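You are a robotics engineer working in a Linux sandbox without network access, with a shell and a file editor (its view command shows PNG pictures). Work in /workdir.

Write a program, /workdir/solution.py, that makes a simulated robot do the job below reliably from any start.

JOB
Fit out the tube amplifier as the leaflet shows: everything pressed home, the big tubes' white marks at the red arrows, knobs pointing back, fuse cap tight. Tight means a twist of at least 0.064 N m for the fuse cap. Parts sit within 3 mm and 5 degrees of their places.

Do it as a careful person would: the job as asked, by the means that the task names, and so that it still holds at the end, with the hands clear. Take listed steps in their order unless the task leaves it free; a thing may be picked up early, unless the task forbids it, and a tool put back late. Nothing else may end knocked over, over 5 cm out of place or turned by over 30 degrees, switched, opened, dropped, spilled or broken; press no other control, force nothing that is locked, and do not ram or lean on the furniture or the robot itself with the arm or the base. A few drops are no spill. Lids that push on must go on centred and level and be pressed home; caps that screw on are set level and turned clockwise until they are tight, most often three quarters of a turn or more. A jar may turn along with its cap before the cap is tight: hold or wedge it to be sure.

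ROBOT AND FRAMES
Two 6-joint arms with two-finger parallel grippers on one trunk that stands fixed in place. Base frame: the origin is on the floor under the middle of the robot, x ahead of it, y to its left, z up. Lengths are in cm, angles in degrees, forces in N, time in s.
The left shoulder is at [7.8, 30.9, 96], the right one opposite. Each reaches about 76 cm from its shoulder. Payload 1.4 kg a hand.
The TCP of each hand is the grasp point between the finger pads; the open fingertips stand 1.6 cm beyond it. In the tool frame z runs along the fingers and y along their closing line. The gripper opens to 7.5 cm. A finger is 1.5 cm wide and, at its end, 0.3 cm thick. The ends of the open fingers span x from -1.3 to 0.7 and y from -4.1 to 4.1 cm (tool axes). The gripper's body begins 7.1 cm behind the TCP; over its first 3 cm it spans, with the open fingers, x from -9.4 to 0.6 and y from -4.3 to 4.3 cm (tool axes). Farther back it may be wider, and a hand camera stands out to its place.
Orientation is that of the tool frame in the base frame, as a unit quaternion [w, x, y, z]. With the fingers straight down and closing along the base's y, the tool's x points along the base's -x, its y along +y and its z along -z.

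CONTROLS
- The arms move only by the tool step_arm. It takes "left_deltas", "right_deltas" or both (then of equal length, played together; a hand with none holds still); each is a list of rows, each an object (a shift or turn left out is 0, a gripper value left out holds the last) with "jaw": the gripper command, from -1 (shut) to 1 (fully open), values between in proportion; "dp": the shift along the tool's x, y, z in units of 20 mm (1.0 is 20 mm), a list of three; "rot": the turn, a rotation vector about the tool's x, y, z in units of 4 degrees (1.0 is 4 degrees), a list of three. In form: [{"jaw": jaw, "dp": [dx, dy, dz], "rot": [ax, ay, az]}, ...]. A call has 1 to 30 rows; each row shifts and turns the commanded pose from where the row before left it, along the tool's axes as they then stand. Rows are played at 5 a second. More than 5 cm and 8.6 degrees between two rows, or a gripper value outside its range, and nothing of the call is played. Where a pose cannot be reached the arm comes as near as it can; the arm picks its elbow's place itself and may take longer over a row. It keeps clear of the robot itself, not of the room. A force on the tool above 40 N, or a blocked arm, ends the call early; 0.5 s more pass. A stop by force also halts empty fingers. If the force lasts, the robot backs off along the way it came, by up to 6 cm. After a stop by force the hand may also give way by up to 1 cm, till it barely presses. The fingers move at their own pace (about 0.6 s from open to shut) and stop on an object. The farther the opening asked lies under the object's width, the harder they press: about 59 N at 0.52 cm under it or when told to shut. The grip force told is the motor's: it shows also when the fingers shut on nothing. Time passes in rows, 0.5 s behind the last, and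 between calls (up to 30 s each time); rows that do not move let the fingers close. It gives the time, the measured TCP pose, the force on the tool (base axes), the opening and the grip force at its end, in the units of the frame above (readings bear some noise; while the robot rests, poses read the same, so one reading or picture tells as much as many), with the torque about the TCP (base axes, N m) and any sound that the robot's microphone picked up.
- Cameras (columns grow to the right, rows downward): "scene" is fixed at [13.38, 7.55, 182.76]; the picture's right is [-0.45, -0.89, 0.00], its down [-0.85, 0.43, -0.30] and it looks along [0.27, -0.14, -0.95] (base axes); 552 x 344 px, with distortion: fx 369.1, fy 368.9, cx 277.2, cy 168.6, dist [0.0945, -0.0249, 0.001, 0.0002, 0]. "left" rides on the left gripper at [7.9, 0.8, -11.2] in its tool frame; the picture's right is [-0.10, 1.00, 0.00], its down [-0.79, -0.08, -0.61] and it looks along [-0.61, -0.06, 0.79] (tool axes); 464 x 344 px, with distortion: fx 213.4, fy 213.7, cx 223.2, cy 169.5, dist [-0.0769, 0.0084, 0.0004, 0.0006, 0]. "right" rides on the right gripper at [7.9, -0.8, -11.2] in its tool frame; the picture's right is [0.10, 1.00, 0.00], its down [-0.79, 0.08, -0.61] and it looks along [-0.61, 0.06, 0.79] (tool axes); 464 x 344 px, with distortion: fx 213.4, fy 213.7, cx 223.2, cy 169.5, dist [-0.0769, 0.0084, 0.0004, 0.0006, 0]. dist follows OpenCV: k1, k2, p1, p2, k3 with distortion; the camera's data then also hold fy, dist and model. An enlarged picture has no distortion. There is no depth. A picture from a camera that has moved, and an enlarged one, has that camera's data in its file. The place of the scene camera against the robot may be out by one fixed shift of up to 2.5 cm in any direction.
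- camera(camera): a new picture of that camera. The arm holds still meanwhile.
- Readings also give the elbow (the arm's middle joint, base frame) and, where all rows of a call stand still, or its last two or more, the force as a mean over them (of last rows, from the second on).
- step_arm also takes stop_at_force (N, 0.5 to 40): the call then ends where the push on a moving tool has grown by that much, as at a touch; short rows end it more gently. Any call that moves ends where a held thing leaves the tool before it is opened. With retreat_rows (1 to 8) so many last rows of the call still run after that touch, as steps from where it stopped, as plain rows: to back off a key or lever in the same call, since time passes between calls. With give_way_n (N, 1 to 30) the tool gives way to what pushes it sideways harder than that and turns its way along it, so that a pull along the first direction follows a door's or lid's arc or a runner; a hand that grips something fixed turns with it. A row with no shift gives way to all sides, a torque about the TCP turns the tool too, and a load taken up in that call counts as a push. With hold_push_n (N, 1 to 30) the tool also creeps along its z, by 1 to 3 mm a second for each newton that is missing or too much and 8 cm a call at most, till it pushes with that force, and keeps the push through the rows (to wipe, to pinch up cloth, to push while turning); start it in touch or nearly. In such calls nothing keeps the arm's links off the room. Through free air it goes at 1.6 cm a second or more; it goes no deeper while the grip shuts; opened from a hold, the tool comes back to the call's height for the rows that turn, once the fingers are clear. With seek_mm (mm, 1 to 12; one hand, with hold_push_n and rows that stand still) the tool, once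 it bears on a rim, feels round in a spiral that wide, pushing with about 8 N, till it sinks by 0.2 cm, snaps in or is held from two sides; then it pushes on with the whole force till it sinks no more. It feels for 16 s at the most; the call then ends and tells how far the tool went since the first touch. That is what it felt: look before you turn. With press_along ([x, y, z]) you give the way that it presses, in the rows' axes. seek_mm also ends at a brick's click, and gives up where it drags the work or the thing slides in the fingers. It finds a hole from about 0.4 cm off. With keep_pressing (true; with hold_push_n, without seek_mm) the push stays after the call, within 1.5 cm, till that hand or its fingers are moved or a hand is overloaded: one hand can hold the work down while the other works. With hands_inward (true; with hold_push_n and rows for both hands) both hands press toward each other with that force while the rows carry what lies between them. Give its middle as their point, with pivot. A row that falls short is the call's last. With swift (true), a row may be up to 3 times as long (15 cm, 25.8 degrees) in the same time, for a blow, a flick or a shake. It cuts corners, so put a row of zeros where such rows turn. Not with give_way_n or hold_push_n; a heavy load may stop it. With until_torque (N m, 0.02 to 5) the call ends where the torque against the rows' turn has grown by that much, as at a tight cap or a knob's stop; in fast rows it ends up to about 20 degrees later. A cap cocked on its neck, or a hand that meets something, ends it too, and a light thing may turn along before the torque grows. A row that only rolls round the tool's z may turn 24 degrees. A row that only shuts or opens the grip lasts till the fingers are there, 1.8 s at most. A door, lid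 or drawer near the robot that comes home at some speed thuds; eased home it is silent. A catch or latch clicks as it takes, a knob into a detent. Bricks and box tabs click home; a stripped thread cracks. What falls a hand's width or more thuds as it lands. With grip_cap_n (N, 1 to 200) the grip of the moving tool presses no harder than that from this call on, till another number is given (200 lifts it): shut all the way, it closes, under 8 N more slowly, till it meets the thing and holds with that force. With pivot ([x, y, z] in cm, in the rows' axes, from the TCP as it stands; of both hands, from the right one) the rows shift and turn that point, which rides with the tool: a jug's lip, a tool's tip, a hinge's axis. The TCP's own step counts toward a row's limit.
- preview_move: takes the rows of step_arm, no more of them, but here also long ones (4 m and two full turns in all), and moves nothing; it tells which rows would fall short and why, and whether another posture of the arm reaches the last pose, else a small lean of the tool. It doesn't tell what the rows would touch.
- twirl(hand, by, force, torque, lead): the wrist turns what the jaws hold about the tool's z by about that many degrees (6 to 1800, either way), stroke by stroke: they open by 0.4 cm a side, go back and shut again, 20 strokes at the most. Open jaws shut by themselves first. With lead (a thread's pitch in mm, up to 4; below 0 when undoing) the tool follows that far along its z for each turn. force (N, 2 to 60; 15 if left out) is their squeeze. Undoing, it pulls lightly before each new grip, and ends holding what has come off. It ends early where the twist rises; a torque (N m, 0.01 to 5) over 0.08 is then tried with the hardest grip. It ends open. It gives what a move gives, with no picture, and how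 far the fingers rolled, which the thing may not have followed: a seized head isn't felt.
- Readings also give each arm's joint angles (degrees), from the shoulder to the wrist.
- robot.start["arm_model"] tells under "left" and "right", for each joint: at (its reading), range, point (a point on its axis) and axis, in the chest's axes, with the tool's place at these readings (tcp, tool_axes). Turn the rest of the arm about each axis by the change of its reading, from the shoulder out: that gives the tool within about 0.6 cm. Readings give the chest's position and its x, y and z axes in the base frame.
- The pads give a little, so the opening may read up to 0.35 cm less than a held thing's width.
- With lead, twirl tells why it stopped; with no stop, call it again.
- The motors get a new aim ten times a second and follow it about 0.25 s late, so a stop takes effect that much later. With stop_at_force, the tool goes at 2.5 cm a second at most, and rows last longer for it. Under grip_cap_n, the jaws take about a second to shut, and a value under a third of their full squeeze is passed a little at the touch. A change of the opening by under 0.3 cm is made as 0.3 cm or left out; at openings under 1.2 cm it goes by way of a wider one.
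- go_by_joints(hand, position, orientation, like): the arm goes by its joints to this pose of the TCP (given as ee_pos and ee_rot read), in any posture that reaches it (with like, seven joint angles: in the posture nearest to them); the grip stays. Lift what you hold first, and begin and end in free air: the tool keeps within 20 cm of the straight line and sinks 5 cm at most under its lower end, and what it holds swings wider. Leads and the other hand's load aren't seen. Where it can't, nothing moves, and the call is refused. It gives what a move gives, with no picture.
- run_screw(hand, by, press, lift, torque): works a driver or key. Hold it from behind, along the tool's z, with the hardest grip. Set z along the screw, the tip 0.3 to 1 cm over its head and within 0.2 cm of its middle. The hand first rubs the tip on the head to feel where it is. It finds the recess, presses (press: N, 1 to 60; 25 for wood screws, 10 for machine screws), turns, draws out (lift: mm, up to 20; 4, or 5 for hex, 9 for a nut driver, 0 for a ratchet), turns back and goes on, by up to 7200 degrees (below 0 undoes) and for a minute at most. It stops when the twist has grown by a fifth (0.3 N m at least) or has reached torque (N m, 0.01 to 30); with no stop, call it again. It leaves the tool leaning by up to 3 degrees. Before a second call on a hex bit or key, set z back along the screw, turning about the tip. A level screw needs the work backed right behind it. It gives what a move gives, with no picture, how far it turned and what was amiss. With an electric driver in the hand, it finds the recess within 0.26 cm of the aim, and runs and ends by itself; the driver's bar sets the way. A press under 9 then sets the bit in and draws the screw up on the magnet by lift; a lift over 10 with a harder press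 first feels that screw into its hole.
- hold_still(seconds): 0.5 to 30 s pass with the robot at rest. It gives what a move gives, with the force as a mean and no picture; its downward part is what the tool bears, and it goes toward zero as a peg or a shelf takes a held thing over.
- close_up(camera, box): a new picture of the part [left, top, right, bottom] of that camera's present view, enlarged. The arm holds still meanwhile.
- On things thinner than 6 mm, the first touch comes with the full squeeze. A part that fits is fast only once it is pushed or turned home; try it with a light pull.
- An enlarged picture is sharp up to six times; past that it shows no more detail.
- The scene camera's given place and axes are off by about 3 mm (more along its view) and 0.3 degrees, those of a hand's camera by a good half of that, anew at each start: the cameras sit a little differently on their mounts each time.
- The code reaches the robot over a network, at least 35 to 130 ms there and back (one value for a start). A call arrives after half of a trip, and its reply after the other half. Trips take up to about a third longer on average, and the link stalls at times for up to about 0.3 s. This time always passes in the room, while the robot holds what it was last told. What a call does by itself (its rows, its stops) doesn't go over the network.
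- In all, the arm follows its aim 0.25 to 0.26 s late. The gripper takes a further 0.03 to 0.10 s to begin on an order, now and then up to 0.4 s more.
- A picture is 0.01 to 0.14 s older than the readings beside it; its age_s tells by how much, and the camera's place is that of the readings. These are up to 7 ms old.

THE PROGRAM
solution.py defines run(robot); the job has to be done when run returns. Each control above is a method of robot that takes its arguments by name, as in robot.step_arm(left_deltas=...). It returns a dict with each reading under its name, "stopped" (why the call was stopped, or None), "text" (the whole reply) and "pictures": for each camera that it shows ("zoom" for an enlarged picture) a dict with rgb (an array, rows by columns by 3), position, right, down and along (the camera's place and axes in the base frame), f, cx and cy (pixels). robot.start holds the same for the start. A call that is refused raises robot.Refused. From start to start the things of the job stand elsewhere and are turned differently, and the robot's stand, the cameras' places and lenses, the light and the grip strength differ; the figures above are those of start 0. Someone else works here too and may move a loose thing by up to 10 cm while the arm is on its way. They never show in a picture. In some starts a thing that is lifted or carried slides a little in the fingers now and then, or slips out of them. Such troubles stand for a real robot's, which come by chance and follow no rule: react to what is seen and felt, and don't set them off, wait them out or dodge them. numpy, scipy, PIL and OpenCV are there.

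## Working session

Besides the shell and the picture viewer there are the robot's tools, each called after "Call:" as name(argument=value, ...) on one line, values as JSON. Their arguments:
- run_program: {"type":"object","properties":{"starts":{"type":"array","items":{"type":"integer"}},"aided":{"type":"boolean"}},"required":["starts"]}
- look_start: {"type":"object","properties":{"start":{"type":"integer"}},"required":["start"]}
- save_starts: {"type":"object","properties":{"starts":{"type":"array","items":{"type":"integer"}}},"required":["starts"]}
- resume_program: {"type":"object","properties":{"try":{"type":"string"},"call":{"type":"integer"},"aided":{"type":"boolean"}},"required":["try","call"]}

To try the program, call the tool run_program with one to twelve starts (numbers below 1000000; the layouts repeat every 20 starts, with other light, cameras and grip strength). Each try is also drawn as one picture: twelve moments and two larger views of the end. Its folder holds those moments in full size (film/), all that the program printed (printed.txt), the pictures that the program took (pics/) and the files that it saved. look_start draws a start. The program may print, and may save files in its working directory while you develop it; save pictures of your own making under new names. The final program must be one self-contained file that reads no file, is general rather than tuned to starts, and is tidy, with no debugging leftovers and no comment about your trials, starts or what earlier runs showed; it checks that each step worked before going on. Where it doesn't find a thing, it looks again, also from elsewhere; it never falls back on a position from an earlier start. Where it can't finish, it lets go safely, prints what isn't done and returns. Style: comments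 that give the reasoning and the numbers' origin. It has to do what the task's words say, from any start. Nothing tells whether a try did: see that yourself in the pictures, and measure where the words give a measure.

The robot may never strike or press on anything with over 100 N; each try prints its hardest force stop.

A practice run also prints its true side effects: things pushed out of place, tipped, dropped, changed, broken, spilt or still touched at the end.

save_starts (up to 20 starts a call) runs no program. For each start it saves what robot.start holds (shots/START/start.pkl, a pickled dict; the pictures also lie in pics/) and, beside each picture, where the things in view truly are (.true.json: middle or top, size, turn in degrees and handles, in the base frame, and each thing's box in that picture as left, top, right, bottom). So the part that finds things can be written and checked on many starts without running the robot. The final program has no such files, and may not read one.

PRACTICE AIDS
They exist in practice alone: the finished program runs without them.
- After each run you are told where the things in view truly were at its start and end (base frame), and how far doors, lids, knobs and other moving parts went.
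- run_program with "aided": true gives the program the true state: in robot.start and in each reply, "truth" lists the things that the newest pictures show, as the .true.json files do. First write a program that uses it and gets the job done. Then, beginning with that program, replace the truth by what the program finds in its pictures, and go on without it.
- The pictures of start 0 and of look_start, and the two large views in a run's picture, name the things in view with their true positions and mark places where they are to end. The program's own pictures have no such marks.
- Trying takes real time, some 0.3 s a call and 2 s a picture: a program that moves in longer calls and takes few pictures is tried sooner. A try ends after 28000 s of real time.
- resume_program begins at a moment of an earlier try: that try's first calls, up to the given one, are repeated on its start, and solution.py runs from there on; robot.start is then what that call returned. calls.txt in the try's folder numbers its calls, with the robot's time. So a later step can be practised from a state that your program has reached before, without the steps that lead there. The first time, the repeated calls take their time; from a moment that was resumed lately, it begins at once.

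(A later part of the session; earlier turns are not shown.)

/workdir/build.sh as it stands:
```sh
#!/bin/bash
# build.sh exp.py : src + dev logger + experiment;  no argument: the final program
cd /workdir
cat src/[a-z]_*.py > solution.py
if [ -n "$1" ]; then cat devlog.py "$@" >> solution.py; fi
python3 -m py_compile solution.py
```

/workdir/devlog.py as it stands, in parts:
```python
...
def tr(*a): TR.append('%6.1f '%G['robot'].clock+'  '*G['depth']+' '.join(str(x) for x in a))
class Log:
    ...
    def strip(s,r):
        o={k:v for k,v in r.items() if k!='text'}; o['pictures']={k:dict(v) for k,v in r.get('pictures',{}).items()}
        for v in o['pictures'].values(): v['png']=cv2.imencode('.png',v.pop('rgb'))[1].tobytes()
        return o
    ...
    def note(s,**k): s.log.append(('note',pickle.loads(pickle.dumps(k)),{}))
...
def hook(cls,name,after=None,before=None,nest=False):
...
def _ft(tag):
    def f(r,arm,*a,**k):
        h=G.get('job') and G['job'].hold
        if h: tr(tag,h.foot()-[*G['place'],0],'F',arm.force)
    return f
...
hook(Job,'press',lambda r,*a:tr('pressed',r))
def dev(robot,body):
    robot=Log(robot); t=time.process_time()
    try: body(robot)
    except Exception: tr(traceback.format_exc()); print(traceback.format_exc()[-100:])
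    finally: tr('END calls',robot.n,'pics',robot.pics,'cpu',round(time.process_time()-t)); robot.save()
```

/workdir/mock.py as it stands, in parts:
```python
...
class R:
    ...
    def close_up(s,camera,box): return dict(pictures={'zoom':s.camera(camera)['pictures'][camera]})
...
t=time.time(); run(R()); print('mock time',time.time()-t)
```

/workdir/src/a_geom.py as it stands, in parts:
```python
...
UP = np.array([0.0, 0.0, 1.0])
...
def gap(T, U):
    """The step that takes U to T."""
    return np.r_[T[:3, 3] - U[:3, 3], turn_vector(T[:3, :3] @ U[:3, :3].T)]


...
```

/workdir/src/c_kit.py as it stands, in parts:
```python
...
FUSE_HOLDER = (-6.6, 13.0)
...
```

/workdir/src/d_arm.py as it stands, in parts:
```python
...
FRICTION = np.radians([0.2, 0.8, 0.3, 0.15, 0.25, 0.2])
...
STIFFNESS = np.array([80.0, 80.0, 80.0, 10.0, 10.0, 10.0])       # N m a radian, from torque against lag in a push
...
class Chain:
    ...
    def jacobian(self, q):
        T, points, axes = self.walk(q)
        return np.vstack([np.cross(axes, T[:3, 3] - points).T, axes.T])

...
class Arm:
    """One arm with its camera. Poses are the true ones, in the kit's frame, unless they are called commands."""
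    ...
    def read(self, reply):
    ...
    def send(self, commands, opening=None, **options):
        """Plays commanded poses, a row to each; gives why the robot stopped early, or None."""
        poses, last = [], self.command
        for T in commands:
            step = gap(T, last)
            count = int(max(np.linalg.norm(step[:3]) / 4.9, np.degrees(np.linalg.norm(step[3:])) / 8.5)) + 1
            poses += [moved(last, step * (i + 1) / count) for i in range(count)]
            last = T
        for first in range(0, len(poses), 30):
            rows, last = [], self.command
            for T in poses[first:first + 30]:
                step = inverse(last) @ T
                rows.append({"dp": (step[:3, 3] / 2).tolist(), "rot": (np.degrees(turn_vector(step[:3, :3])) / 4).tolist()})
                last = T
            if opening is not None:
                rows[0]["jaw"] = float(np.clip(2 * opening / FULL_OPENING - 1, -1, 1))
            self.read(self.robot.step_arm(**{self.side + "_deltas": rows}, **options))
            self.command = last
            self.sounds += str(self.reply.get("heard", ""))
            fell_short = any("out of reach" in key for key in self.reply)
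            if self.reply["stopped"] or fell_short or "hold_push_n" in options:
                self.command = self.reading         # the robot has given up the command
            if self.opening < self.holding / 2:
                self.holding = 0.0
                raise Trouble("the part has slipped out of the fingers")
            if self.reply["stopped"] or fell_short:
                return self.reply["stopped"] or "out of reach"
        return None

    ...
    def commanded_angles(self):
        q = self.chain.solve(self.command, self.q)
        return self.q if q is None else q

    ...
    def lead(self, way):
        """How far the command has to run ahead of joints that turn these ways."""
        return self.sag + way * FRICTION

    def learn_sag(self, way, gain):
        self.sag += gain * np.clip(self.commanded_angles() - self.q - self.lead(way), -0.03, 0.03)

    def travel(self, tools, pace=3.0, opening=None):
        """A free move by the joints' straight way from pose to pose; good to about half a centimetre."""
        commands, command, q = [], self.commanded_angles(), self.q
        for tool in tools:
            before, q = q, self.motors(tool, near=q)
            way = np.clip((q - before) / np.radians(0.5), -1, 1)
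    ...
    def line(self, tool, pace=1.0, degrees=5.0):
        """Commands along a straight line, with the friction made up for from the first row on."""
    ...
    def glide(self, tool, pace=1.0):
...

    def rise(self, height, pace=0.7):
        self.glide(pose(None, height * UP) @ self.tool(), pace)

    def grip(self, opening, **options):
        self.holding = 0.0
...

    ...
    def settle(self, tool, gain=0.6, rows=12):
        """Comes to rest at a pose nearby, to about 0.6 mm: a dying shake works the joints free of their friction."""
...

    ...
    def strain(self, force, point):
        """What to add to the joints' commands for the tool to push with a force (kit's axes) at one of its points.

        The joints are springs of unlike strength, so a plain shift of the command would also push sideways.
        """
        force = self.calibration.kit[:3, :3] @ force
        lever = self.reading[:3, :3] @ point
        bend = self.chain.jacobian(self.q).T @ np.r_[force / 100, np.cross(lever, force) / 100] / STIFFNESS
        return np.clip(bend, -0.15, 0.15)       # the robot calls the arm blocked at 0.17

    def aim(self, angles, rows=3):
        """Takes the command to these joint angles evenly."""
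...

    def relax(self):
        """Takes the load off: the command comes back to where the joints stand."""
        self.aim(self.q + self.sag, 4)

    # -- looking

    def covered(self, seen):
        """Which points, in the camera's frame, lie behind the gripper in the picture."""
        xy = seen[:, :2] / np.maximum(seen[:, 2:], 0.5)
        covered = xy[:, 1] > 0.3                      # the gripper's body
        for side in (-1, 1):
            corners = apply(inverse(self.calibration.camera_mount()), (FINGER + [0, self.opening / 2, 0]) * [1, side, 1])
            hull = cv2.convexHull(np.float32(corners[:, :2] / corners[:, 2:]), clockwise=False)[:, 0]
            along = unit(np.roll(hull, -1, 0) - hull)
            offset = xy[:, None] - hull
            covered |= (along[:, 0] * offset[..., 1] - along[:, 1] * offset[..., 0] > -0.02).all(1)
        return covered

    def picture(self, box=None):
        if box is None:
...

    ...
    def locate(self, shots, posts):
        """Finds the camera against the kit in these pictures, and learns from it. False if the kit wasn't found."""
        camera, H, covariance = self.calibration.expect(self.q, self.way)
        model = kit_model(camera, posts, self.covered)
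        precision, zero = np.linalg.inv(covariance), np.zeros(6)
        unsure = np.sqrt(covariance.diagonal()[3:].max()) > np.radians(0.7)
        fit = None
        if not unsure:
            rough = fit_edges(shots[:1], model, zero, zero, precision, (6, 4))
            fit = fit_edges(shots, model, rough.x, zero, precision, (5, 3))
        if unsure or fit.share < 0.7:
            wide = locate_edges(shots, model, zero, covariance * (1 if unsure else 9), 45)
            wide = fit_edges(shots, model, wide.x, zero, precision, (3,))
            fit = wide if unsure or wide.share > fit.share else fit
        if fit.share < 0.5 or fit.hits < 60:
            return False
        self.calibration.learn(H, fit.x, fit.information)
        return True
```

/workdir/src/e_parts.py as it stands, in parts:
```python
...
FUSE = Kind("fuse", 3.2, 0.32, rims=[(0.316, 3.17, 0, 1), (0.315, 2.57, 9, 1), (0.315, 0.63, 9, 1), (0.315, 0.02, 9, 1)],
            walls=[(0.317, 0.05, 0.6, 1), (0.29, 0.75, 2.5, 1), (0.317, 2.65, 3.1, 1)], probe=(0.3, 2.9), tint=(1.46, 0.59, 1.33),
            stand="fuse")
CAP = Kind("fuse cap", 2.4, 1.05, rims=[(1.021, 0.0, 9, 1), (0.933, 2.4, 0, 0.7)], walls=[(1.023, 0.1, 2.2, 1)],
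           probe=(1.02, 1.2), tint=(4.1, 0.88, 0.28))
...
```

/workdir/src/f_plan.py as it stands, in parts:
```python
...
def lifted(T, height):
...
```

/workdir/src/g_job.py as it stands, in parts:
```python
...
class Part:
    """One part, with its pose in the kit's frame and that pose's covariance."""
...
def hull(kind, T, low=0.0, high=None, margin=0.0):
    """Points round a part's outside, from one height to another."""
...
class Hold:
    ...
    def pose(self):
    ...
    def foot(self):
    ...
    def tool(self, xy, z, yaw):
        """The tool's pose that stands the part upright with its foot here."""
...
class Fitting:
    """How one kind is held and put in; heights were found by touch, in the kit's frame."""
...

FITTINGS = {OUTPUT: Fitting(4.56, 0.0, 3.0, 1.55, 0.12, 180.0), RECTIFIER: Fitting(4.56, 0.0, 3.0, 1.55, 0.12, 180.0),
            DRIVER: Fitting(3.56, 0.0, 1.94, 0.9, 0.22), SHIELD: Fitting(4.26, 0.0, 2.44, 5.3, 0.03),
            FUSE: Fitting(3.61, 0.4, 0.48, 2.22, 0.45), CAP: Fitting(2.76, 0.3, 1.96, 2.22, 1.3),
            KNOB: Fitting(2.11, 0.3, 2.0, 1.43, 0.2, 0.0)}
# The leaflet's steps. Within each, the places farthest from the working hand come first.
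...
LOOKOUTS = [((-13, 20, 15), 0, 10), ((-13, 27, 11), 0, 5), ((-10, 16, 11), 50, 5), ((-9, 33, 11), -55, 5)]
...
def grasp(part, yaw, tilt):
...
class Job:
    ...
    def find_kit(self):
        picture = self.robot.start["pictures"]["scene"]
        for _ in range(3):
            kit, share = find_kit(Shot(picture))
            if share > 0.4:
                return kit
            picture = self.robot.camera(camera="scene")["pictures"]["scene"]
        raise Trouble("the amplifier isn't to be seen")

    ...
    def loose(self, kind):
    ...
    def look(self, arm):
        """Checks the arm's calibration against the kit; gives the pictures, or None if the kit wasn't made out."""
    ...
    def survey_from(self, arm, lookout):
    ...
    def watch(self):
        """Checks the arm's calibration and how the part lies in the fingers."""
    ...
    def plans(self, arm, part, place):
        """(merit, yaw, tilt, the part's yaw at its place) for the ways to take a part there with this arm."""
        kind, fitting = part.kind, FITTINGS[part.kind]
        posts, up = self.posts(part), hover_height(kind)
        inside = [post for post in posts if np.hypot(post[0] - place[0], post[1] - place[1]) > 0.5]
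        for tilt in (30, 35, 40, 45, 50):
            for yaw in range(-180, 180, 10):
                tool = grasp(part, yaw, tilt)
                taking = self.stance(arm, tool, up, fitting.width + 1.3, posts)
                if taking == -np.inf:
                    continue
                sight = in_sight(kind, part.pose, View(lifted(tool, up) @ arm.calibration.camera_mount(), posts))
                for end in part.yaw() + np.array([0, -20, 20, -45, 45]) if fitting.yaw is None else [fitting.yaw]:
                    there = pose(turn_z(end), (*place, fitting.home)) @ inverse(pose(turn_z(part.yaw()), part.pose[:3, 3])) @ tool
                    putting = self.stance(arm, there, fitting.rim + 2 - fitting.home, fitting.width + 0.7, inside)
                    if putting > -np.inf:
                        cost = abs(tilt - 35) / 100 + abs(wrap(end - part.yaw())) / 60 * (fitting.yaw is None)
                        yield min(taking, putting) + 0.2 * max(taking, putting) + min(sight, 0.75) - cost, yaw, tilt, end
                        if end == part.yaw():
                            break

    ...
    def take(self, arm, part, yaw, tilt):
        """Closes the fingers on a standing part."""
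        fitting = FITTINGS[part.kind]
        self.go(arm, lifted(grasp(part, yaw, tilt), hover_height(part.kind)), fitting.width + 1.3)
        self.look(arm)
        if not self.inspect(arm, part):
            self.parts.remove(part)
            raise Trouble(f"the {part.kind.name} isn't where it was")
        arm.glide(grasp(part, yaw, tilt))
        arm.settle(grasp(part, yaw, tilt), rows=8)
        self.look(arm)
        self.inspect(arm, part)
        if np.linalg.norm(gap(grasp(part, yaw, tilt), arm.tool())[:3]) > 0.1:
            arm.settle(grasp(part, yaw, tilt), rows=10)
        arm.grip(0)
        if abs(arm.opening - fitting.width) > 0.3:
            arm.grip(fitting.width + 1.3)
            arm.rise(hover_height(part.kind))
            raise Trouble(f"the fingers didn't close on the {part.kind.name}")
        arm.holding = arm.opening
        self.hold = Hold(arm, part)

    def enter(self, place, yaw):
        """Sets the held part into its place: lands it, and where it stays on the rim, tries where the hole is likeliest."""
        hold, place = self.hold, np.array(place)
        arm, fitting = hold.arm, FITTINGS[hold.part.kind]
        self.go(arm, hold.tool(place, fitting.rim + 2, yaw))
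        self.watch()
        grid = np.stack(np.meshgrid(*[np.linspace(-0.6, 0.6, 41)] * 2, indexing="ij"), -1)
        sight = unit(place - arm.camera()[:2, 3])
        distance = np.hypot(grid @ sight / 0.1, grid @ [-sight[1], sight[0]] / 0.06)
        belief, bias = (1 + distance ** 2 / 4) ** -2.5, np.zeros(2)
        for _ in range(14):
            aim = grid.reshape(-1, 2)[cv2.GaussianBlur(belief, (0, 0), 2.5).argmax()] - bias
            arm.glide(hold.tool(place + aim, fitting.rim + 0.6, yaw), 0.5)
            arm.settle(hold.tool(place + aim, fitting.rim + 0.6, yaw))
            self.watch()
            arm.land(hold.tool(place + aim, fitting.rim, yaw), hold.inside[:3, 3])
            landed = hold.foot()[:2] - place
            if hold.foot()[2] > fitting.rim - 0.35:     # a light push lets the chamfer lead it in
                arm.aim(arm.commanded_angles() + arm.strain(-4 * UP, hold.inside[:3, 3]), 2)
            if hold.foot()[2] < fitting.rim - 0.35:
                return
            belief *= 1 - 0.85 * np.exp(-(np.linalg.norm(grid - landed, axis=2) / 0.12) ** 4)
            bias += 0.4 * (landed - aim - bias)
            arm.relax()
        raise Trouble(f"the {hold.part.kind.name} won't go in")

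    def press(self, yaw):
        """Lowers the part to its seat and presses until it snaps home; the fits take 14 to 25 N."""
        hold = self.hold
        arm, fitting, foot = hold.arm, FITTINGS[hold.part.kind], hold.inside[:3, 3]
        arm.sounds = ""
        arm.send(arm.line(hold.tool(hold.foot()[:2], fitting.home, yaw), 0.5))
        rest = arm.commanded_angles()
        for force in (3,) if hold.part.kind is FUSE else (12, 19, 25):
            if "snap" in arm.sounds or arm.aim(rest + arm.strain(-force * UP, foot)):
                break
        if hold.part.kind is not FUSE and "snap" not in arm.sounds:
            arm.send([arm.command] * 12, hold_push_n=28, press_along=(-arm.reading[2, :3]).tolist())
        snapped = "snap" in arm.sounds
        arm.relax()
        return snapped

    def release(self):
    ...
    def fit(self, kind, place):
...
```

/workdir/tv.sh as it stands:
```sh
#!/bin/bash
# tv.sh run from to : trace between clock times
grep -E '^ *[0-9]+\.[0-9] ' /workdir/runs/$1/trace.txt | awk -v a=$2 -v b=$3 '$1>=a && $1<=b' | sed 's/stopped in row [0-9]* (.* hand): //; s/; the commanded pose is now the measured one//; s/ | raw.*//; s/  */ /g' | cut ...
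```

```bash
cd /workdir && python3 - <<'E'
s=open('/workdir/src/d_arm.py').read()
s=s.replace('''            if self.reply["stopped"] or fell_short or "hold_push_n" in options:''','''            if self.reply["stopped"] or fell_short:''')
s=s.replace('''    def learn_sag(self, way, gain):
        self.sag += gain * np.clip(self.commanded_angles() - self.q - self.lead(way), -0.03, 0.03)
''','''    def learn_sag(self, way, gain):
        """For an arm at rest in free air. A large difference means that the command isn't where it was thought to be."""
        difference = self.commanded_angles() - self.q - self.lead(way)
        if (np.abs(difference) > FRICTION + np.radians(0.6)).any():
            self.command = self.chain.pose(self.q + self.lead(way))
        else:
            self.sag += gain * difference
''')
s=s.replace('''    def rise(self, height, pace=0.7):
        self.glide(pose(None, height * UP) @ self.tool(), pace)
''','''    def rise(self, height, pace=0.7):
        self.glide(pose(None, height * UP) @ self.tool(), pace)
        self.learn_sag(self.way, 0.3)
''')
s=s.replace('''        bend = self.chain.jacobian(self.q).T @ np.r_[force / 100, np.cross(lever, force) / 100] / STIFFNESS
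        return np.clip(bend, -0.15, 0.15)       # the robot calls the arm blocked at 0.17
''','''        bend = self.chain.jacobian(self.q).T @ np.r_[force / 100, np.cross(lever, force) / 100] / STIFFNESS
        return bend * min(1, 0.125 / np.abs(bend).max())       # with friction on top, the robot calls 0.17 blocked
''')
s=s.replace('''        self.aim(self.q + self.sag, 4)
''','''        self.aim(self.q + self.sag, 4)

    def bear_down(self, force):
        """Pushes harder than plain rows may, and takes the load off again.

        The robot's command creeps down by an amount that it doesn't tell; about 6 N to a centimetre, by the
        force that is left. The way back is therefore no part of the command as it is known here.
        """
        self.send([self.command] * 10, hold_push_n=force, press_along=(-self.command[2, :3]).tolist())
        self.relax()
        for _ in range(5):
            if abs(self.force[2]) < 2.5:
                break
            known = self.command
            self.send([pose(None, np.clip(self.force[2] / 7, -1, 2) * UP) @ known] * 3)
            self.command = known
''')
s=s.replace("if fit.share < 0.5 or fit.hits < 60:","if fit.hits < 25 or fit.share < (0.5 if fit.hits > 60 else 0.8):")
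open('/workdir/src/d_arm.py','w').write(s)
s=open('/workdir/src/g_job.py').read()
s=s.replace('''        arm.sounds = ""
        arm.send(arm.line''','''        arm.send(arm.line''')
s=s.replace('''        belief, bias = (1 + distance ** 2 / 4) ** -2.5, np.zeros(2)
''','''        belief, bias, arm.sounds = (1 + distance ** 2 / 4) ** -2.5, np.zeros(2), ""
''')
s=s.replace('''(12, 19, 25):''','''(12, 20):''')
s=s.replace('''            arm.send([arm.command] * 12, hold_push_n=28, press_along=(-arm.reading[2, :3]).tolist())
        snapped = "snap" in arm.sounds
        arm.relax()
        return snapped
''','''            arm.bear_down(28)
        arm.relax()
        return "snap" in arm.sounds
''')
s=s.replace('''        if np.linalg.norm(gap(grasp(part, yaw, tilt), arm.tool())[:3]) > 0.1:
            arm.settle(grasp(part, yaw, tilt), rows=10)
''','''        for _ in range(3):
            if np.linalg.norm(gap(grasp(part, yaw, tilt), arm.tool())[:3]) < 0.15:
                break
            arm.settle(grasp(part, yaw, tilt), rows=10)
''')
s=s.replace("KNOB: Fitting(2.11, 0.3, 2.0, 1.43, 0.2, 0.0)","KNOB: Fitting(2.11, 0.3, 2.0, 1.4, 0.3, 0.0)").replace("DRIVER: Fitting(3.56, 0.0, 1.94, 0.9, 0.22)","DRIVER: Fitting(3.56, 0.0, 1.94, 0.9, 0.2)")
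s=s.replace("3.0, 1.55, 0.12,","3.0, 1.45, 0.1,").replace("5.3, 0.03)","5.3, 0.0)")
open('/workdir/src/g_job.py','w').write(s)
s=open('/workdir/devlog.py').read()
s=s.replace("o={k:v for k,v in r.items() if k!='text'}","o={k:v for k,v in r.items()}")
s=s.replace("def dev(robot,body):","""def _ls(arm,way,gain):
    d=arm.commanded_angles()-arm.q-arm.lead(way)
    if (np.abs(d)>FRICTION+np.radians(.6)).any(): tr('RESYNC',np.degrees(d),'sag',np.degrees(arm.sag))
hook(Arm,'learn_sag',before=_ls); hook(Arm,'bear_down',_ft('bore'))
def dev(robot,body):""")
open('/workdir/devlog.py','w').write(s)
E
cat > x3.py <<'E'
def body(robot):
    job=Job(robot); arm=job.arms[0]; G['job']=job; G['place']=FUSE_HOLDER
    for l in LOOKOUTS[:2]: job.survey_from(arm,l)
    job.fit(FUSE,FUSE_HOLDER)
    cap=job.loose(CAP)[0]; job.take(arm,cap,-40,30); arm.rise(3,.6); job.enter(FUSE_HOLDER,85); h=job.hold; foot=h.inside[:3,3]
    def seen(tag):
        arm.picture(); L=robot.last.get('truth') or []; t=[t for t in L if t['name']=='fuse cap']
        tr(tag,'foot',h.foot()-[*FUSE_HOLDER,0],'yaw %.0f'%Part(CAP,h.pose()).yaw(),'F',arm.force,'M',arm.moment,arm.opening,t and {k:v for k,v in t[0].items() if k not in('name','size','box','foot_top_z')})
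    seen('in'); arm.send(arm.line(h.tool(h.foot()[:2],1.2,85),.5)); seen('down')
    arm.aim(arm.commanded_angles()+arm.strain(-3*UP,foot),2); seen('push'); arm.relax(); seen('relaxed'); job.watch()
    z=h.foot()[2]
    for force in (10,10,10,10,10,16,25,200):
        arm.grip(0,grip_cap_n=force); arm.send([arm.command]*5); tr('stroke',force,arm.reply['left_gripper_force'])
        for yaw in (55,25,-5,-35):
            arm.send(arm.line(h.tool(FUSE_HOLDER,h.foot()[2]-.1,yaw),.5,4)); seen(' turn')
        z=h.foot()[2]; arm.relax(); arm.grip(3.0,grip_cap_n=200); arm.rise(2)
        arm.travel([lifted(h.tool(FUSE_HOLDER,z,25),2),lifted(h.tool(FUSE_HOLDER,z,85),2)]); job.look(arm); arm.glide(h.tool(FUSE_HOLDER,z,85)); arm.settle(h.tool(FUSE_HOLDER,z,85),rows=8)
        arm.close_up(hull(CAP,h.pose(),-1,2.4,.4)); robot.note(tag='cap',clock=robot.clock)
    arm.rise(4)
def run(robot): dev(robot,body)
E
./build.sh x3.py; OMP_NUM_THREADS=1 python3 mock.py && grep -E "TROUBLE|END|Error|RESYNC" /tmp/mock/trace.txt | cut -c1-110
```

```text
e 1539, in g
  File "solution.py", line 1385, in choose
Trouble: no way to take a fuse to its place

mock time 1.9622790813446045
   5.6 TROUBLE choose no way to take a fuse to its place
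   5.6 END calls 14 pics 12 cpu 2
```

```bash
cd /workdir && sed -i 's/^    job.fit(FUSE,FUSE_HOLDER)/    for s in STEPS[:3]+[(FUSE,FUSE_HOLDER)]: job.fit(*s)/' x3.py && sed -i 's/for tilt in (30, 35, 40, 45, 50):/for tilt in (25, 30, 35, 40, 45, 50):/' src/g_job.py && ./build.sh x3.py; OMP_NUM_THREADS=1 python3 mock.py && grep -E "TROUBLE|END|Error|RESYNC" /tmp/mock/trace.txt | cut -c1-110
```

```text
mock time 23.017858505249023
 445.4 END calls 330 pics 162 cpu 23
```

Call:
run_program(starts=[12,13], aided=true)

```text
start 12: the program ran to its end; ended at 536 s after 412 calls; force stops 0; side effects: none; picture: runs/020_start12/film.png
truly, at the start (base frame, cm): rectifier tube middle [53.0, 30.0, 79.6], turned -55.0 degrees; output tube middle [45.5, 22.5, 80.7], turned -140.0 degrees; output tube middle [45.5, 30.0, 80.7], turned -70.0 degrees; driver tube middle [59.5, -21.5, 78.6], turned -90.0 degrees; driver tube middle [59.5, -26.7, 78.6], turned -90.0 degrees; driver tube middle [59.5, -31.9, 78.6], turned -90.0 degrees; tube shield middle [52.0, -21.1, 78.4], turned -90.0 degrees; tube shield middle [52.0, -26.7, 78.4], turned -90.0 degrees; tube shield middle [52.0, -32.3, 78.4], turned -90.0 degrees; fuse cap middle [60.0, 24.0, 76.6], turned -90.0 degrees; pointer knob middle [43.7, -12.8, 76.4], turned -65.0 degrees; pointer knob middle [43.7, -18.6, 76.4], turned -130.0 degrees; pointer knob middle [43.7, -24.4, 76.4], turned -25.0 degrees; pointer knob middle [43.7, -30.2, 76.4], turned -105.0 degrees
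truly, at the end (base frame, cm): rectifier tube middle [58.1, 13.0, 84.5], turned -90.0 degrees; output tube middle [58.0, 6.5, 85.6], turned -90.0 degrees; output tube middle [58.0, 0.0, 85.6], turned -90.0 degrees; driver tube middle [59.5, -21.5, 78.6], turned -90.0 degrees; driver tube middle [59.5, -26.7, 78.6], turned -90.0 degrees; driver tube middle [59.5, -31.9, 78.6], turned -90.0 degrees; tube shield middle [52.0, -21.1, 78.4], turned -90.0 degrees; tube shield middle [52.0, -26.7, 78.4], turned -90.0 degrees; tube shield middle [52.0, -32.3, 78.4], turned -90.0 degrees; fuse cap middle [51.5, 13.0, 83.1], turned 124.0 degrees; pointer knob middle [43.7, -12.8, 76.4], turned -65.0 degrees; pointer knob middle [43.7, -18.6, 76.4], turned -130.0 degrees; pointer knob middle [43.7, -24.4, 76.4], turned -25.0 degrees; pointer knob middle [43.7, -30.2, 76.4], turned -105.0 degrees; amplifier chassis middle [58.0, 0.0, 81.2], turned -90.0 degrees; amplifier kit board middle [55.0, 0.0, 75.7], turned -90.0 degrees

start 13: the program ran to its end; ended at 619 s after 464 calls; force stops 0; side effects: none; picture: runs/020_start13/film.png
truly, at the start (base frame, cm): rectifier tube middle [53.0, 30.0, 79.6], turned -55.0 degrees; output tube middle [45.5, 22.5, 80.7], turned -140.0 degrees; output tube middle [45.5, 30.0, 80.7], turned -70.0 degrees; driver tube middle [59.5, -21.5, 78.6], turned -90.0 degrees; driver tube middle [59.5, -26.7, 78.6], turned -90.0 degrees; driver tube middle [59.5, -31.9, 78.6], turned -90.0 degrees; tube shield middle [52.0, -21.1, 78.4], turned -90.0 degrees; tube shield middle [52.0, -26.7, 78.4], turned -90.0 degrees; tube shield middle [52.0, -32.3, 78.4], turned -90.0 degrees; fuse cap middle [60.0, 24.0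, 76.6], turned -90.0 degrees; pointer knob middle [43.7, -12.8, 76.4], turned -65.0 degrees; pointer knob middle [43.7, -18.6, 76.4], turned -130.0 degrees; pointer knob middle [43.7, -24.4, 76.4], turned -25.0 degrees; pointer knob middle [43.7, -30.2, 76.4], turned -105.0 degrees
truly, at the end (base frame, cm): rectifier tube middle [58.0, 13.0, 84.5], turned -90.0 degrees; output tube middle [58.0, 6.5, 85.6], turned -90.0 degrees; output tube middle [58.0, 0.0, 85.6], turned -91.0 degrees; driver tube middle [59.5, -21.5, 78.6], turned -90.0 degrees; driver tube middle [59.5, -26.7, 78.6], turned -90.0 degrees; driver tube middle [59.5, -31.9, 78.6], turned -90.0 degrees; tube shield middle [52.0, -21.1, 78.4], turned -90.0 degrees; tube shield middle [52.0, -26.7, 78.4], turned -90.0 degrees; tube shield middle [52.0, -32.3, 78.4], turned -90.0 degrees; fuse cap middle [51.4, 13.0, 83.1], turned 124.0 degrees; pointer knob middle [43.7, -12.8, 76.4], turned -65.0 degrees; pointer knob middle [43.7, -18.6, 76.4], turned -130.0 degrees; pointer knob middle [43.7, -24.4, 76.4], turned -25.0 degrees; pointer knob middle [43.7, -30.2, 76.4], turned -105.0 degrees; amplifier chassis middle [58.0, 0.0, 81.2], turned -90.0 degrees; amplifier kit board middle [55.0, 0.0, 75.7], turned -90.0 degrees
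```

```bash
cd /workdir
for r in 12 13; do W=200 ./tv.sh 020_start$r 0 999 | sed -n '/===== fuse/,$p' | grep -v -E 'inspect fuse|taken|choose' | sed "s/'centre': //; s/'yaw': /ty /; s/'tilt': /tt /; s/ turn foot//" | head -64; echo; done | cut -c1-150
```

```text
 173.8 ===== fuse (-6.6, 13.0) call 154
 180.4 RESYNC [-0.09 0.87 0.05 -1.24 -0.37 0.61] sag [ 0.09 -0.37 0.19 -1.06 0.32 -0.06]
 193.7 watch sh 0.86/43 [2.0] - [-6.58 13.02 4.32] y-0.1 t1.6 err [-0.11 0.15 -0.02] tyaw -91.0 tilt 0
 198.8 watch sh 0.78/39 [0.9] - [-6.55 12.96 2.77] y-0.0 t1.5 err [-0.02 0.13 -0.07] tyaw -91.0 tilt 1
 202.9 land [0.02 0. 2.09] F [-1. 0.9 1. ]
 204.0 aim [-0.12 0.11 1.3 ] F [ 1.9 -1.4 1.1]
 206.8 aim [-0.11 0.08 0.14] F [ 0.9 -1.6 2.1]
 208.4 aim [-0.03 0.04 0.22] F [-0.3 0.6 0.1]
 208.4 pressed False
 238.0 look True sh 0.92/375 inn [-0.13 -0.32 -0.07 -0.12 -0.01 -0.32]
 238.0 watch sh 0.85/55 [1.1] - [-6.76 12.73 4.61] y84.6 t0.6 err [-0.05 0.04 -0.03] tyaw -5.0 tilt 1
 243.3 watch sh 0.85/55 [1.0] - [-6.6 13.1 3. ] y85.0 t0.2 err [-0.1 -0. -0.04] tyaw -5.0 tilt 0
 247.4 land [ 0. -0.07 2.16] F [-2.4 1.3 2.6]
 248.6 aim [-0.02 -0.05 2.13] F [-1.6 0.7 5.7]
 250.1 aim [ 0.01 -0.07 2.21] F [-1.8 0.5 0. ]
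 254.7 watch sh 0.84/54 [1.0] - [-6.74 13.1 2.51] y84.9 t0.4 err [-0.04 0.1 -0.03] tyaw -5.0 tilt 0
 258.9 land [ 0.04 -0.05 2.17] F [-1.9 0.7 1.4]
 260.0 aim [-0. -0. 2.1] F [ 0.2 -0.2 4.9]
 261.6 aim [-0.01 -0.01 2.22] F [ 0.2 -0.5 -0.5]
 266.2 watch sh 0.86/56 [1.1] - [-6.37 13.01 3.03] y84.9 t0.4 err [-0.08 0.02 -0.01] tyaw -5.0 tilt 1
 270.3 land [0.01 0.2 2.18] F [-0.9 0. 2.3]
 271.4 aim [-0.02 0.23 2.14] F [-0.5 0.6 6.5]
 273.0 aim [0.02 0.23 2.21] F [-0.6 0.4 0.8]
 277.6 watch sh 0.87/56 [1.2] - [-6.46 13.11 2.79] y85.0 t0.3 err [-0.06 0.02 -0.05] tyaw -5.0 tilt 0
 281.7 land [0.04 0.14 2.19] F [-0.6 0.3 2. ]
 282.8 aim [-0.01 0.15 2.12] F [-1.2 1.3 6.4]
 284.4 aim [0.03 0.15 2.22] F [-0.4 -0.5 -0.1]
 289.0 watch sh 0.88/57 [1.2] - [-6.66 12.93 2.97] y85.1 t0.1 err [-0.06 0.04 -0.07] tyaw -5.0 tilt 0
 293.1 land [-0.24 -0.12 2.19] F [-4.2 1.3 2.3]
 294.2 aim [-0.26 -0.06 2.15] F [-1.3 -0.3 7.6]
 295.8 aim [-0.19 -0.08 2.26] F [ 1.1 -1.4 1.3]
 300.4 watch sh 0.87/56 [1.2] - [-6.84 13.07 2.41] y84.8 t0.6 err [-0.03 0.06 -0.03] tyaw -5.0 tilt 1
 304.5 land [-0.02 -0. 2.16] F [-0.6 0.5 1.2]
 305.6 aim [-0.09 -0. 1.69] F [ 1.2 -1. 5.4]
 305.6 in foot [-0.09 -0. 1.69] yaw 85 F [ 1.2 -1. 5.4] M [-0.08 -0.16 -0.02] 1.98 {[51.5, 13.0, 83.3], ty -4.0, tt 0}
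 307.1 down foot [-0.01 -0.04 1.79] yaw 85 F [ 2.8 -0.4 0.6] M [0.09 0.24 0.02] 1.98 {[51.4, 13.0, 83.3], ty -5.0, tt 0}
 308.3 aim [-0.04 -0.02 1.76] F [ 2.8 -1.9 4. ]
 308.3 push foot [-0.04 -0.02 1.76] yaw 85 F [ 2.8 -1.9 4. ] M [0.15 0.3 0.03] 1.98 {[51.4, 13.0, 83.3], ty -5.0, tt 1}
 309.9 aim [ 0.01 -0.03 1.8 ] F [ 3.8 -2.1 1.2]
 309.9 relaxed foot [ 0.01 -0.03 1.8 ] yaw 85 F [ 3.8 -2.1 1.2] M [0.12 0.28 0.01] 1.98 {[51.4, 13.0, 83.3], ty -5.0, tt 0}
 309.9 watch sh 0.84/54 [1.6] - [-6.61 13.01 1.75] y84.7 t0.4 err [-0.01 0.02 0.01] tyaw -5.0 tilt 0
 312.9 stroke 10 13.9
 315.6 [0.07 0.04 1.78] yaw 56 F [ 1.4 -0.7 -0.2] M [0.05 0.02 0.03] 2.03 {[51.5, 13.0, 83.3], ty -36.0, tt 0}
 318.2 [0.09 0.01 1.74] yaw 26 F [ 1.2 -0.8 -1.9] M [-0.07 0.03 -0.01] 2.03 {[51.5, 13.0, 83.3], ty -66.0, tt 0}
 320.9 [ 0.04 -0.04 1.64] yaw -4 F [-2.8 0.7 -0.2] M [-0.09 -0.08 0. ] 2.03 {[51.5, 13.0, 83.3], ty -95.0, tt 0}
 323.5 [ 0.02 -0.1 1.67] yaw -35 F [-1.3 -0.6 -0.5] M [-0.05 0.06 0.01] 2.03 {[51.4, 13.0, 83.3], ty -125.0, tt 0}
 325.2 aim [ 0.02 -0.11 1.7 ] F [-0.2 -0.3 -1.6]
 341.0 stroke 10 11.0
 343.6 [-0.01 0.02 1.84] yaw 56 F [ 1. -1.6 0.7] M [0.02 0.03 0.04] 2.03 {[51.5, 13.0, 83.3], ty -154.0, tt 0}
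 346.2 [-0.01 0.03 1.83] yaw 26 F [ 0.2 -0.1 -1.2] M [ 0.02 -0.02 0.04] 2.03 {[51.5, 13.0, 83.3], ty 176.0, tt 0}
 348.9 [-0.02 0.01 1.71] yaw -4 F [-2.9 0.3 0.1] M [ 0.06 -0.08 0.06] 2.03 {[51.5, 13.0, 83.3], ty 146.0, tt 0}
 351.5 [-0. -0.01 1.73] yaw -35 F [-2.9 0.2 0.3] M [ 0. -0.09 0.05] 2.03 {[51.5, 13.0, 83.3], ty 116.0, tt 0}
 353.2 aim [-0.01 -0.02 1.74] F [-0.6 -0.4 -0.3]
 361.7 RESYNC [ 0.07 0.52 -0.92 0.92 0.25 0.27] sag [-0.02 -0.66 0.01 -0.46 0.93 0.11]
 369.0 stroke 10 11.7
 371.6 [0.1 0.09 1.87] yaw 56 F [ 1.5 -2. -0.9] M [ 0.01 -0.02 0. ] 2.0 {[51.5, 13.0, 83.3], ty 87.0, tt 0}
 374.2 [0.1 0.02 1.84] yaw 26 F [ 3.4 -0.5 -0.8] M [0.03 0.05 0.02] 2.0 {[51.5, 13.0, 83.2], ty 57.0, tt 0}
 376.9 [ 0.06 -0.05 1.76] yaw -5 F [-2.3 -0.2 -0.2] M [ 0.05 -0.11 0.03] 2.0 {[51.5, 13.0, 83.2], ty 27.0, tt 0}
 379.5 [ 0.04 -0.1 1.74] yaw -35 F [-2.4 0. -0.4] M [0.01 0.01 0.03] 2.0 {[51.5, 13.0, 83.2], ty -2.0, tt 0}
 381.1 aim [ 0.04 -0.12 1.78] F [-1. 0.2 0. ]
 397.0 stroke 10 12.2
 399.6 [-0.04 0.03 1.73] yaw 56 F [ 1.2 -1.2 0.3] M [0.01 0.01 0.03] 2.03 {[51.5, 13.0, 83.2], ty -31.0, tt 0}
 402.2 [-0.05 0.03 1.65] yaw 26 F [ 0. -0.9 1.2] M [-0.01 -0.03 0.01] 2.03 {[51.5, 13.0, 83.2], ty -61.0, tt 0}
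 404.9 [-0.06 0.02 1.58] yaw -4 F [-1.5 -0.2 0.9] M [-0.09 0.04 0.01] 2.03 {[51.5, 13.0, 83.2], ty -90.0, tt 0}

 188.1 ===== fuse (-6.6, 13.0) call 157
 199.1 look True sh 0.63/289 inn [-0.03 -0.03 0.02 -0.05 0.07 -0.07]
 210.6 watch sh 0.90/45 [0.7] - [-6.55 13.14 3.97] y-0.1 t0.5 err [-0.04 0.04 -0.07] tyaw -91.0 tilt 0
 215.7 watch sh 0.78/39 [1.2] - [-6.86 13.09 2.52] y-0.1 t0.6 err [-0.05 -0.02 -0.02] tyaw -92.0 tilt 0
 219.7 land [0.01 0.03 2.01] F [-1.3 -0.2 -0.5]
 220.9 aim [-0.1 0.1 1.38] F [ 1.9 -1.4 0.6]
 223.6 aim [-0.05 0.07 0.09] F [ 1.3 -1.5 0.3]
 225.2 aim [ 0.02 -0. 0.22] F [ 0.4 -0.9 -0.6]
 225.2 pressed False
 253.7 look True sh 0.94/377 inn [-0.09 -0.32 -0.07 -0.16 0.02 -0.34]
 253.7 watch sh 0.82/53 [0.8] - [-6.84 13.05 4.31] y84.8 t0.3 err [-0.03 0.06 0.07] tyaw -5.0 tilt 0
 258.9 watch sh 0.81/53 [0.9] - [-6.66 12.97 2.8 ] y84.8 t0.3 err [-0.06 -0.02 -0.04] tyaw -5.0 tilt 0
 263.0 land [ 0.06 -0.01 2.21] F [-0.9 0.3 2.6]
 264.2 aim [ 0.05 -0.02 2.15] F [ 1.2 -1.5 7.5]
 265.8 aim [ 0.09 -0.01 2.26] F [ 0.3 0.3 -0.6]
 270.3 RESYNC [ 0.03 0.54 -1.34 0.71 0.13 -0.12] sag [ 0.14 -0.69 -0.65 0.57 0.3 0.39]
 270.3 watch sh 0.81/53 [0.9] - [-6.94 13.16 2.61] y85.2 t0.3 err [-0.14 0.06 -0.03] tyaw -5.0 tilt 0
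 274.5 land [0.09 0.06 2.2 ] F [-2.8 1.8 1.4]
 275.7 aim [0.03 0.06 2.15] F [-0.2 0.2 4.5]
 277.3 aim [0.08 0.03 2.31] F [-1.2 1.1 -0.4]
 281.8 watch sh 0.83/54 [0.9] - [-6.42 12.68 3.02] y85.0 t0.5 err [-0.13 0.08 -0.02] tyaw -5.0 tilt 1
 285.9 land [-0.09 -0.08 2.19] F [-0.9 1.1 0.5]
 287.1 aim [-0.13 -0.08 2.09] F [-0.9 1.2 5.9]
 288.6 aim [-0.09 -0.09 2.22] F [ 0.1 0.3 -0.1]
 293.2 watch sh 0.83/54 [0.9] - [-6.82 13.03 2.89] y84.8 t0.1 err [-0.12 0.03 0.05] tyaw -5.0 tilt 0
 297.2 land [0.01 0.03 2.19] F [-0.9 0.5 1. ]
 298.5 aim [-0.03 0.03 2.11] F [0.1 0.1 7.2]
 300.1 aim [0.02 0.01 2.23] F [-0.6 -0.3 0.4]
 304.6 watch sh 0.83/54 [0.9] - [-6.86 12.98 2.78] y84.8 t0.1 err [-0.05 -0.02 0.04] tyaw -5.0 tilt 0
 308.6 land [-0.19 0.12 2.19] F [-1.5 -0.5 3.3]
 309.8 aim [-0.25 0.12 2.13] F [-2.3 1.6 5.8]
 311.4 aim [-0.19 0.11 2.25] F [-1.9 0.9 -0.3]
 315.9 watch sh 0.82/53 [1.0] - [-6.72 12.81 3.07] y85.1 t0.1 err [-0.12 0.01 0.03] tyaw -5.0 tilt 0
 320.0 land [-0.2 -0.18 2.17] F [ 0.2 -0.9 2.6]
 321.1 aim [-0.23 -0.16 2.09] F [-0.9 0.1 6.7]
 322.7 aim [-0.19 -0.18 2.22] F [ 0.2 -0.7 0.2]
 327.2 watch sh 0.85/55 [1.0] - [-6.65 13.34 2.47] y85.1 t0.4 err [-0.05 0.03 0.03] tyaw -5.0 tilt 0
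 331.3 land [0.26 0.04 2.16] F [-2.5 0.7 1.5]
 332.5 aim [0.2 0.06 2.09] F [-1.2 0.7 6.5]
 334.0 aim [0.28 0.05 2.2 ] F [ 0.5 -0.5 0.6]
 338.6 watch sh 0.83/54 [1.2] - [-6.53 12.94 2.85] y85.0 t0.3 err [-0.13 0.05 0.01] tyaw -5.0 tilt 0
 342.7 land [-0. 0.3 2.19] F [-1.8 0.9 0.9]
 343.9 aim [-0.03 0.3 2.13] F [-1.9 0.3 5.6]
 345.4 aim [0.01 0.3 2.27] F [-1.2 0. -0.5]
 349.9 watch sh 0.81/53 [1.2] - [-6.69 12.88 2.74] y85.0 t0.1 err [-0.09 0.08 0. ] tyaw -5.0 tilt 0
 354.0 land [-0.21 -0.03 2.16] F [-1.2 0.7 2.3]
 355.2 aim [-0.23 -0.03 2.11] F [-0.8 0.8 5.9]
 356.8 aim [-0.17 -0.03 2.24] F [ 1.6 -2. 2.4]
 361.3 watch sh 0.83/54 [1.2] - [-6.75 12.97 2.67] y84.9 t0.4 err [-0.05 0.06 0.03] tyaw -5.0 tilt 0
 365.4 land [-0.01 -0.2 2.19] F [0. 0.8 2. ]
 366.6 aim [-0.06 -0.17 2.12] F [-2.6 0.8 6. ]
 368.1 aim [ 0.02 -0.18 2.23] F [-0.5 0.2 -0.1]
 372.7 watch sh 0.83/54 [1.3] - [-6.44 13.07 2.91] y84.7 t0.1 err [-0.04 0.07 -0.03] tyaw -5.0 tilt 0
 376.7 land [0.09 0.15 2.22] F [ 2.3 -1. 1.8]
 377.9 aim [0.05 0.13 2.13] F [-2.6 1. 5.3]
 379.4 aim [0.08 0.14 2.24] F [-0.2 -0.1 -0.2]
 384.1 watch sh 0.83/54 [1.3] - [-6.6 13.01 3.04] y85.3 t0.3 err [-0.11 0.02 -0. ] tyaw -4.0 tilt 0
 388.1 land [-0.06 0.1 1.89] F [-0.6 0.9 -0.2]
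 389.3 aim [-0.1 0.08 1.66] F [-1.4 0.4 3.8]
 389.3 in foot [-0.1 0.08 1.66] yaw 85 F [-1.4 0.4 3.8] M [-0.09 -0.16 0. ] 1.98 {[51.4, 13.0, 83.3], ty -4.0, tt 0}
 390.5 down foot [-0.06 0.02 1.76] yaw 85 F [ 1.9 -0.7 2. ] M [0.1 0.22 0.01] 1.98 {[51.4, 13.0, 83.3], ty -5.0, tt 0}
 391.8 aim [-0.07 0.02 1.71] F [0.9 1.1 4.6]
 391.8 push foot [-0.07 0.02 1.71] yaw 85 F [0.9 1.1 4.6] M [ 0.1 0.17 -0.03] 1.98 {[51.4, 13.0, 83.3], ty -5.0, tt 0}
 393.4 aim [-0.04 -0.01 1.75] F [0.1 1.7 0.2]
```

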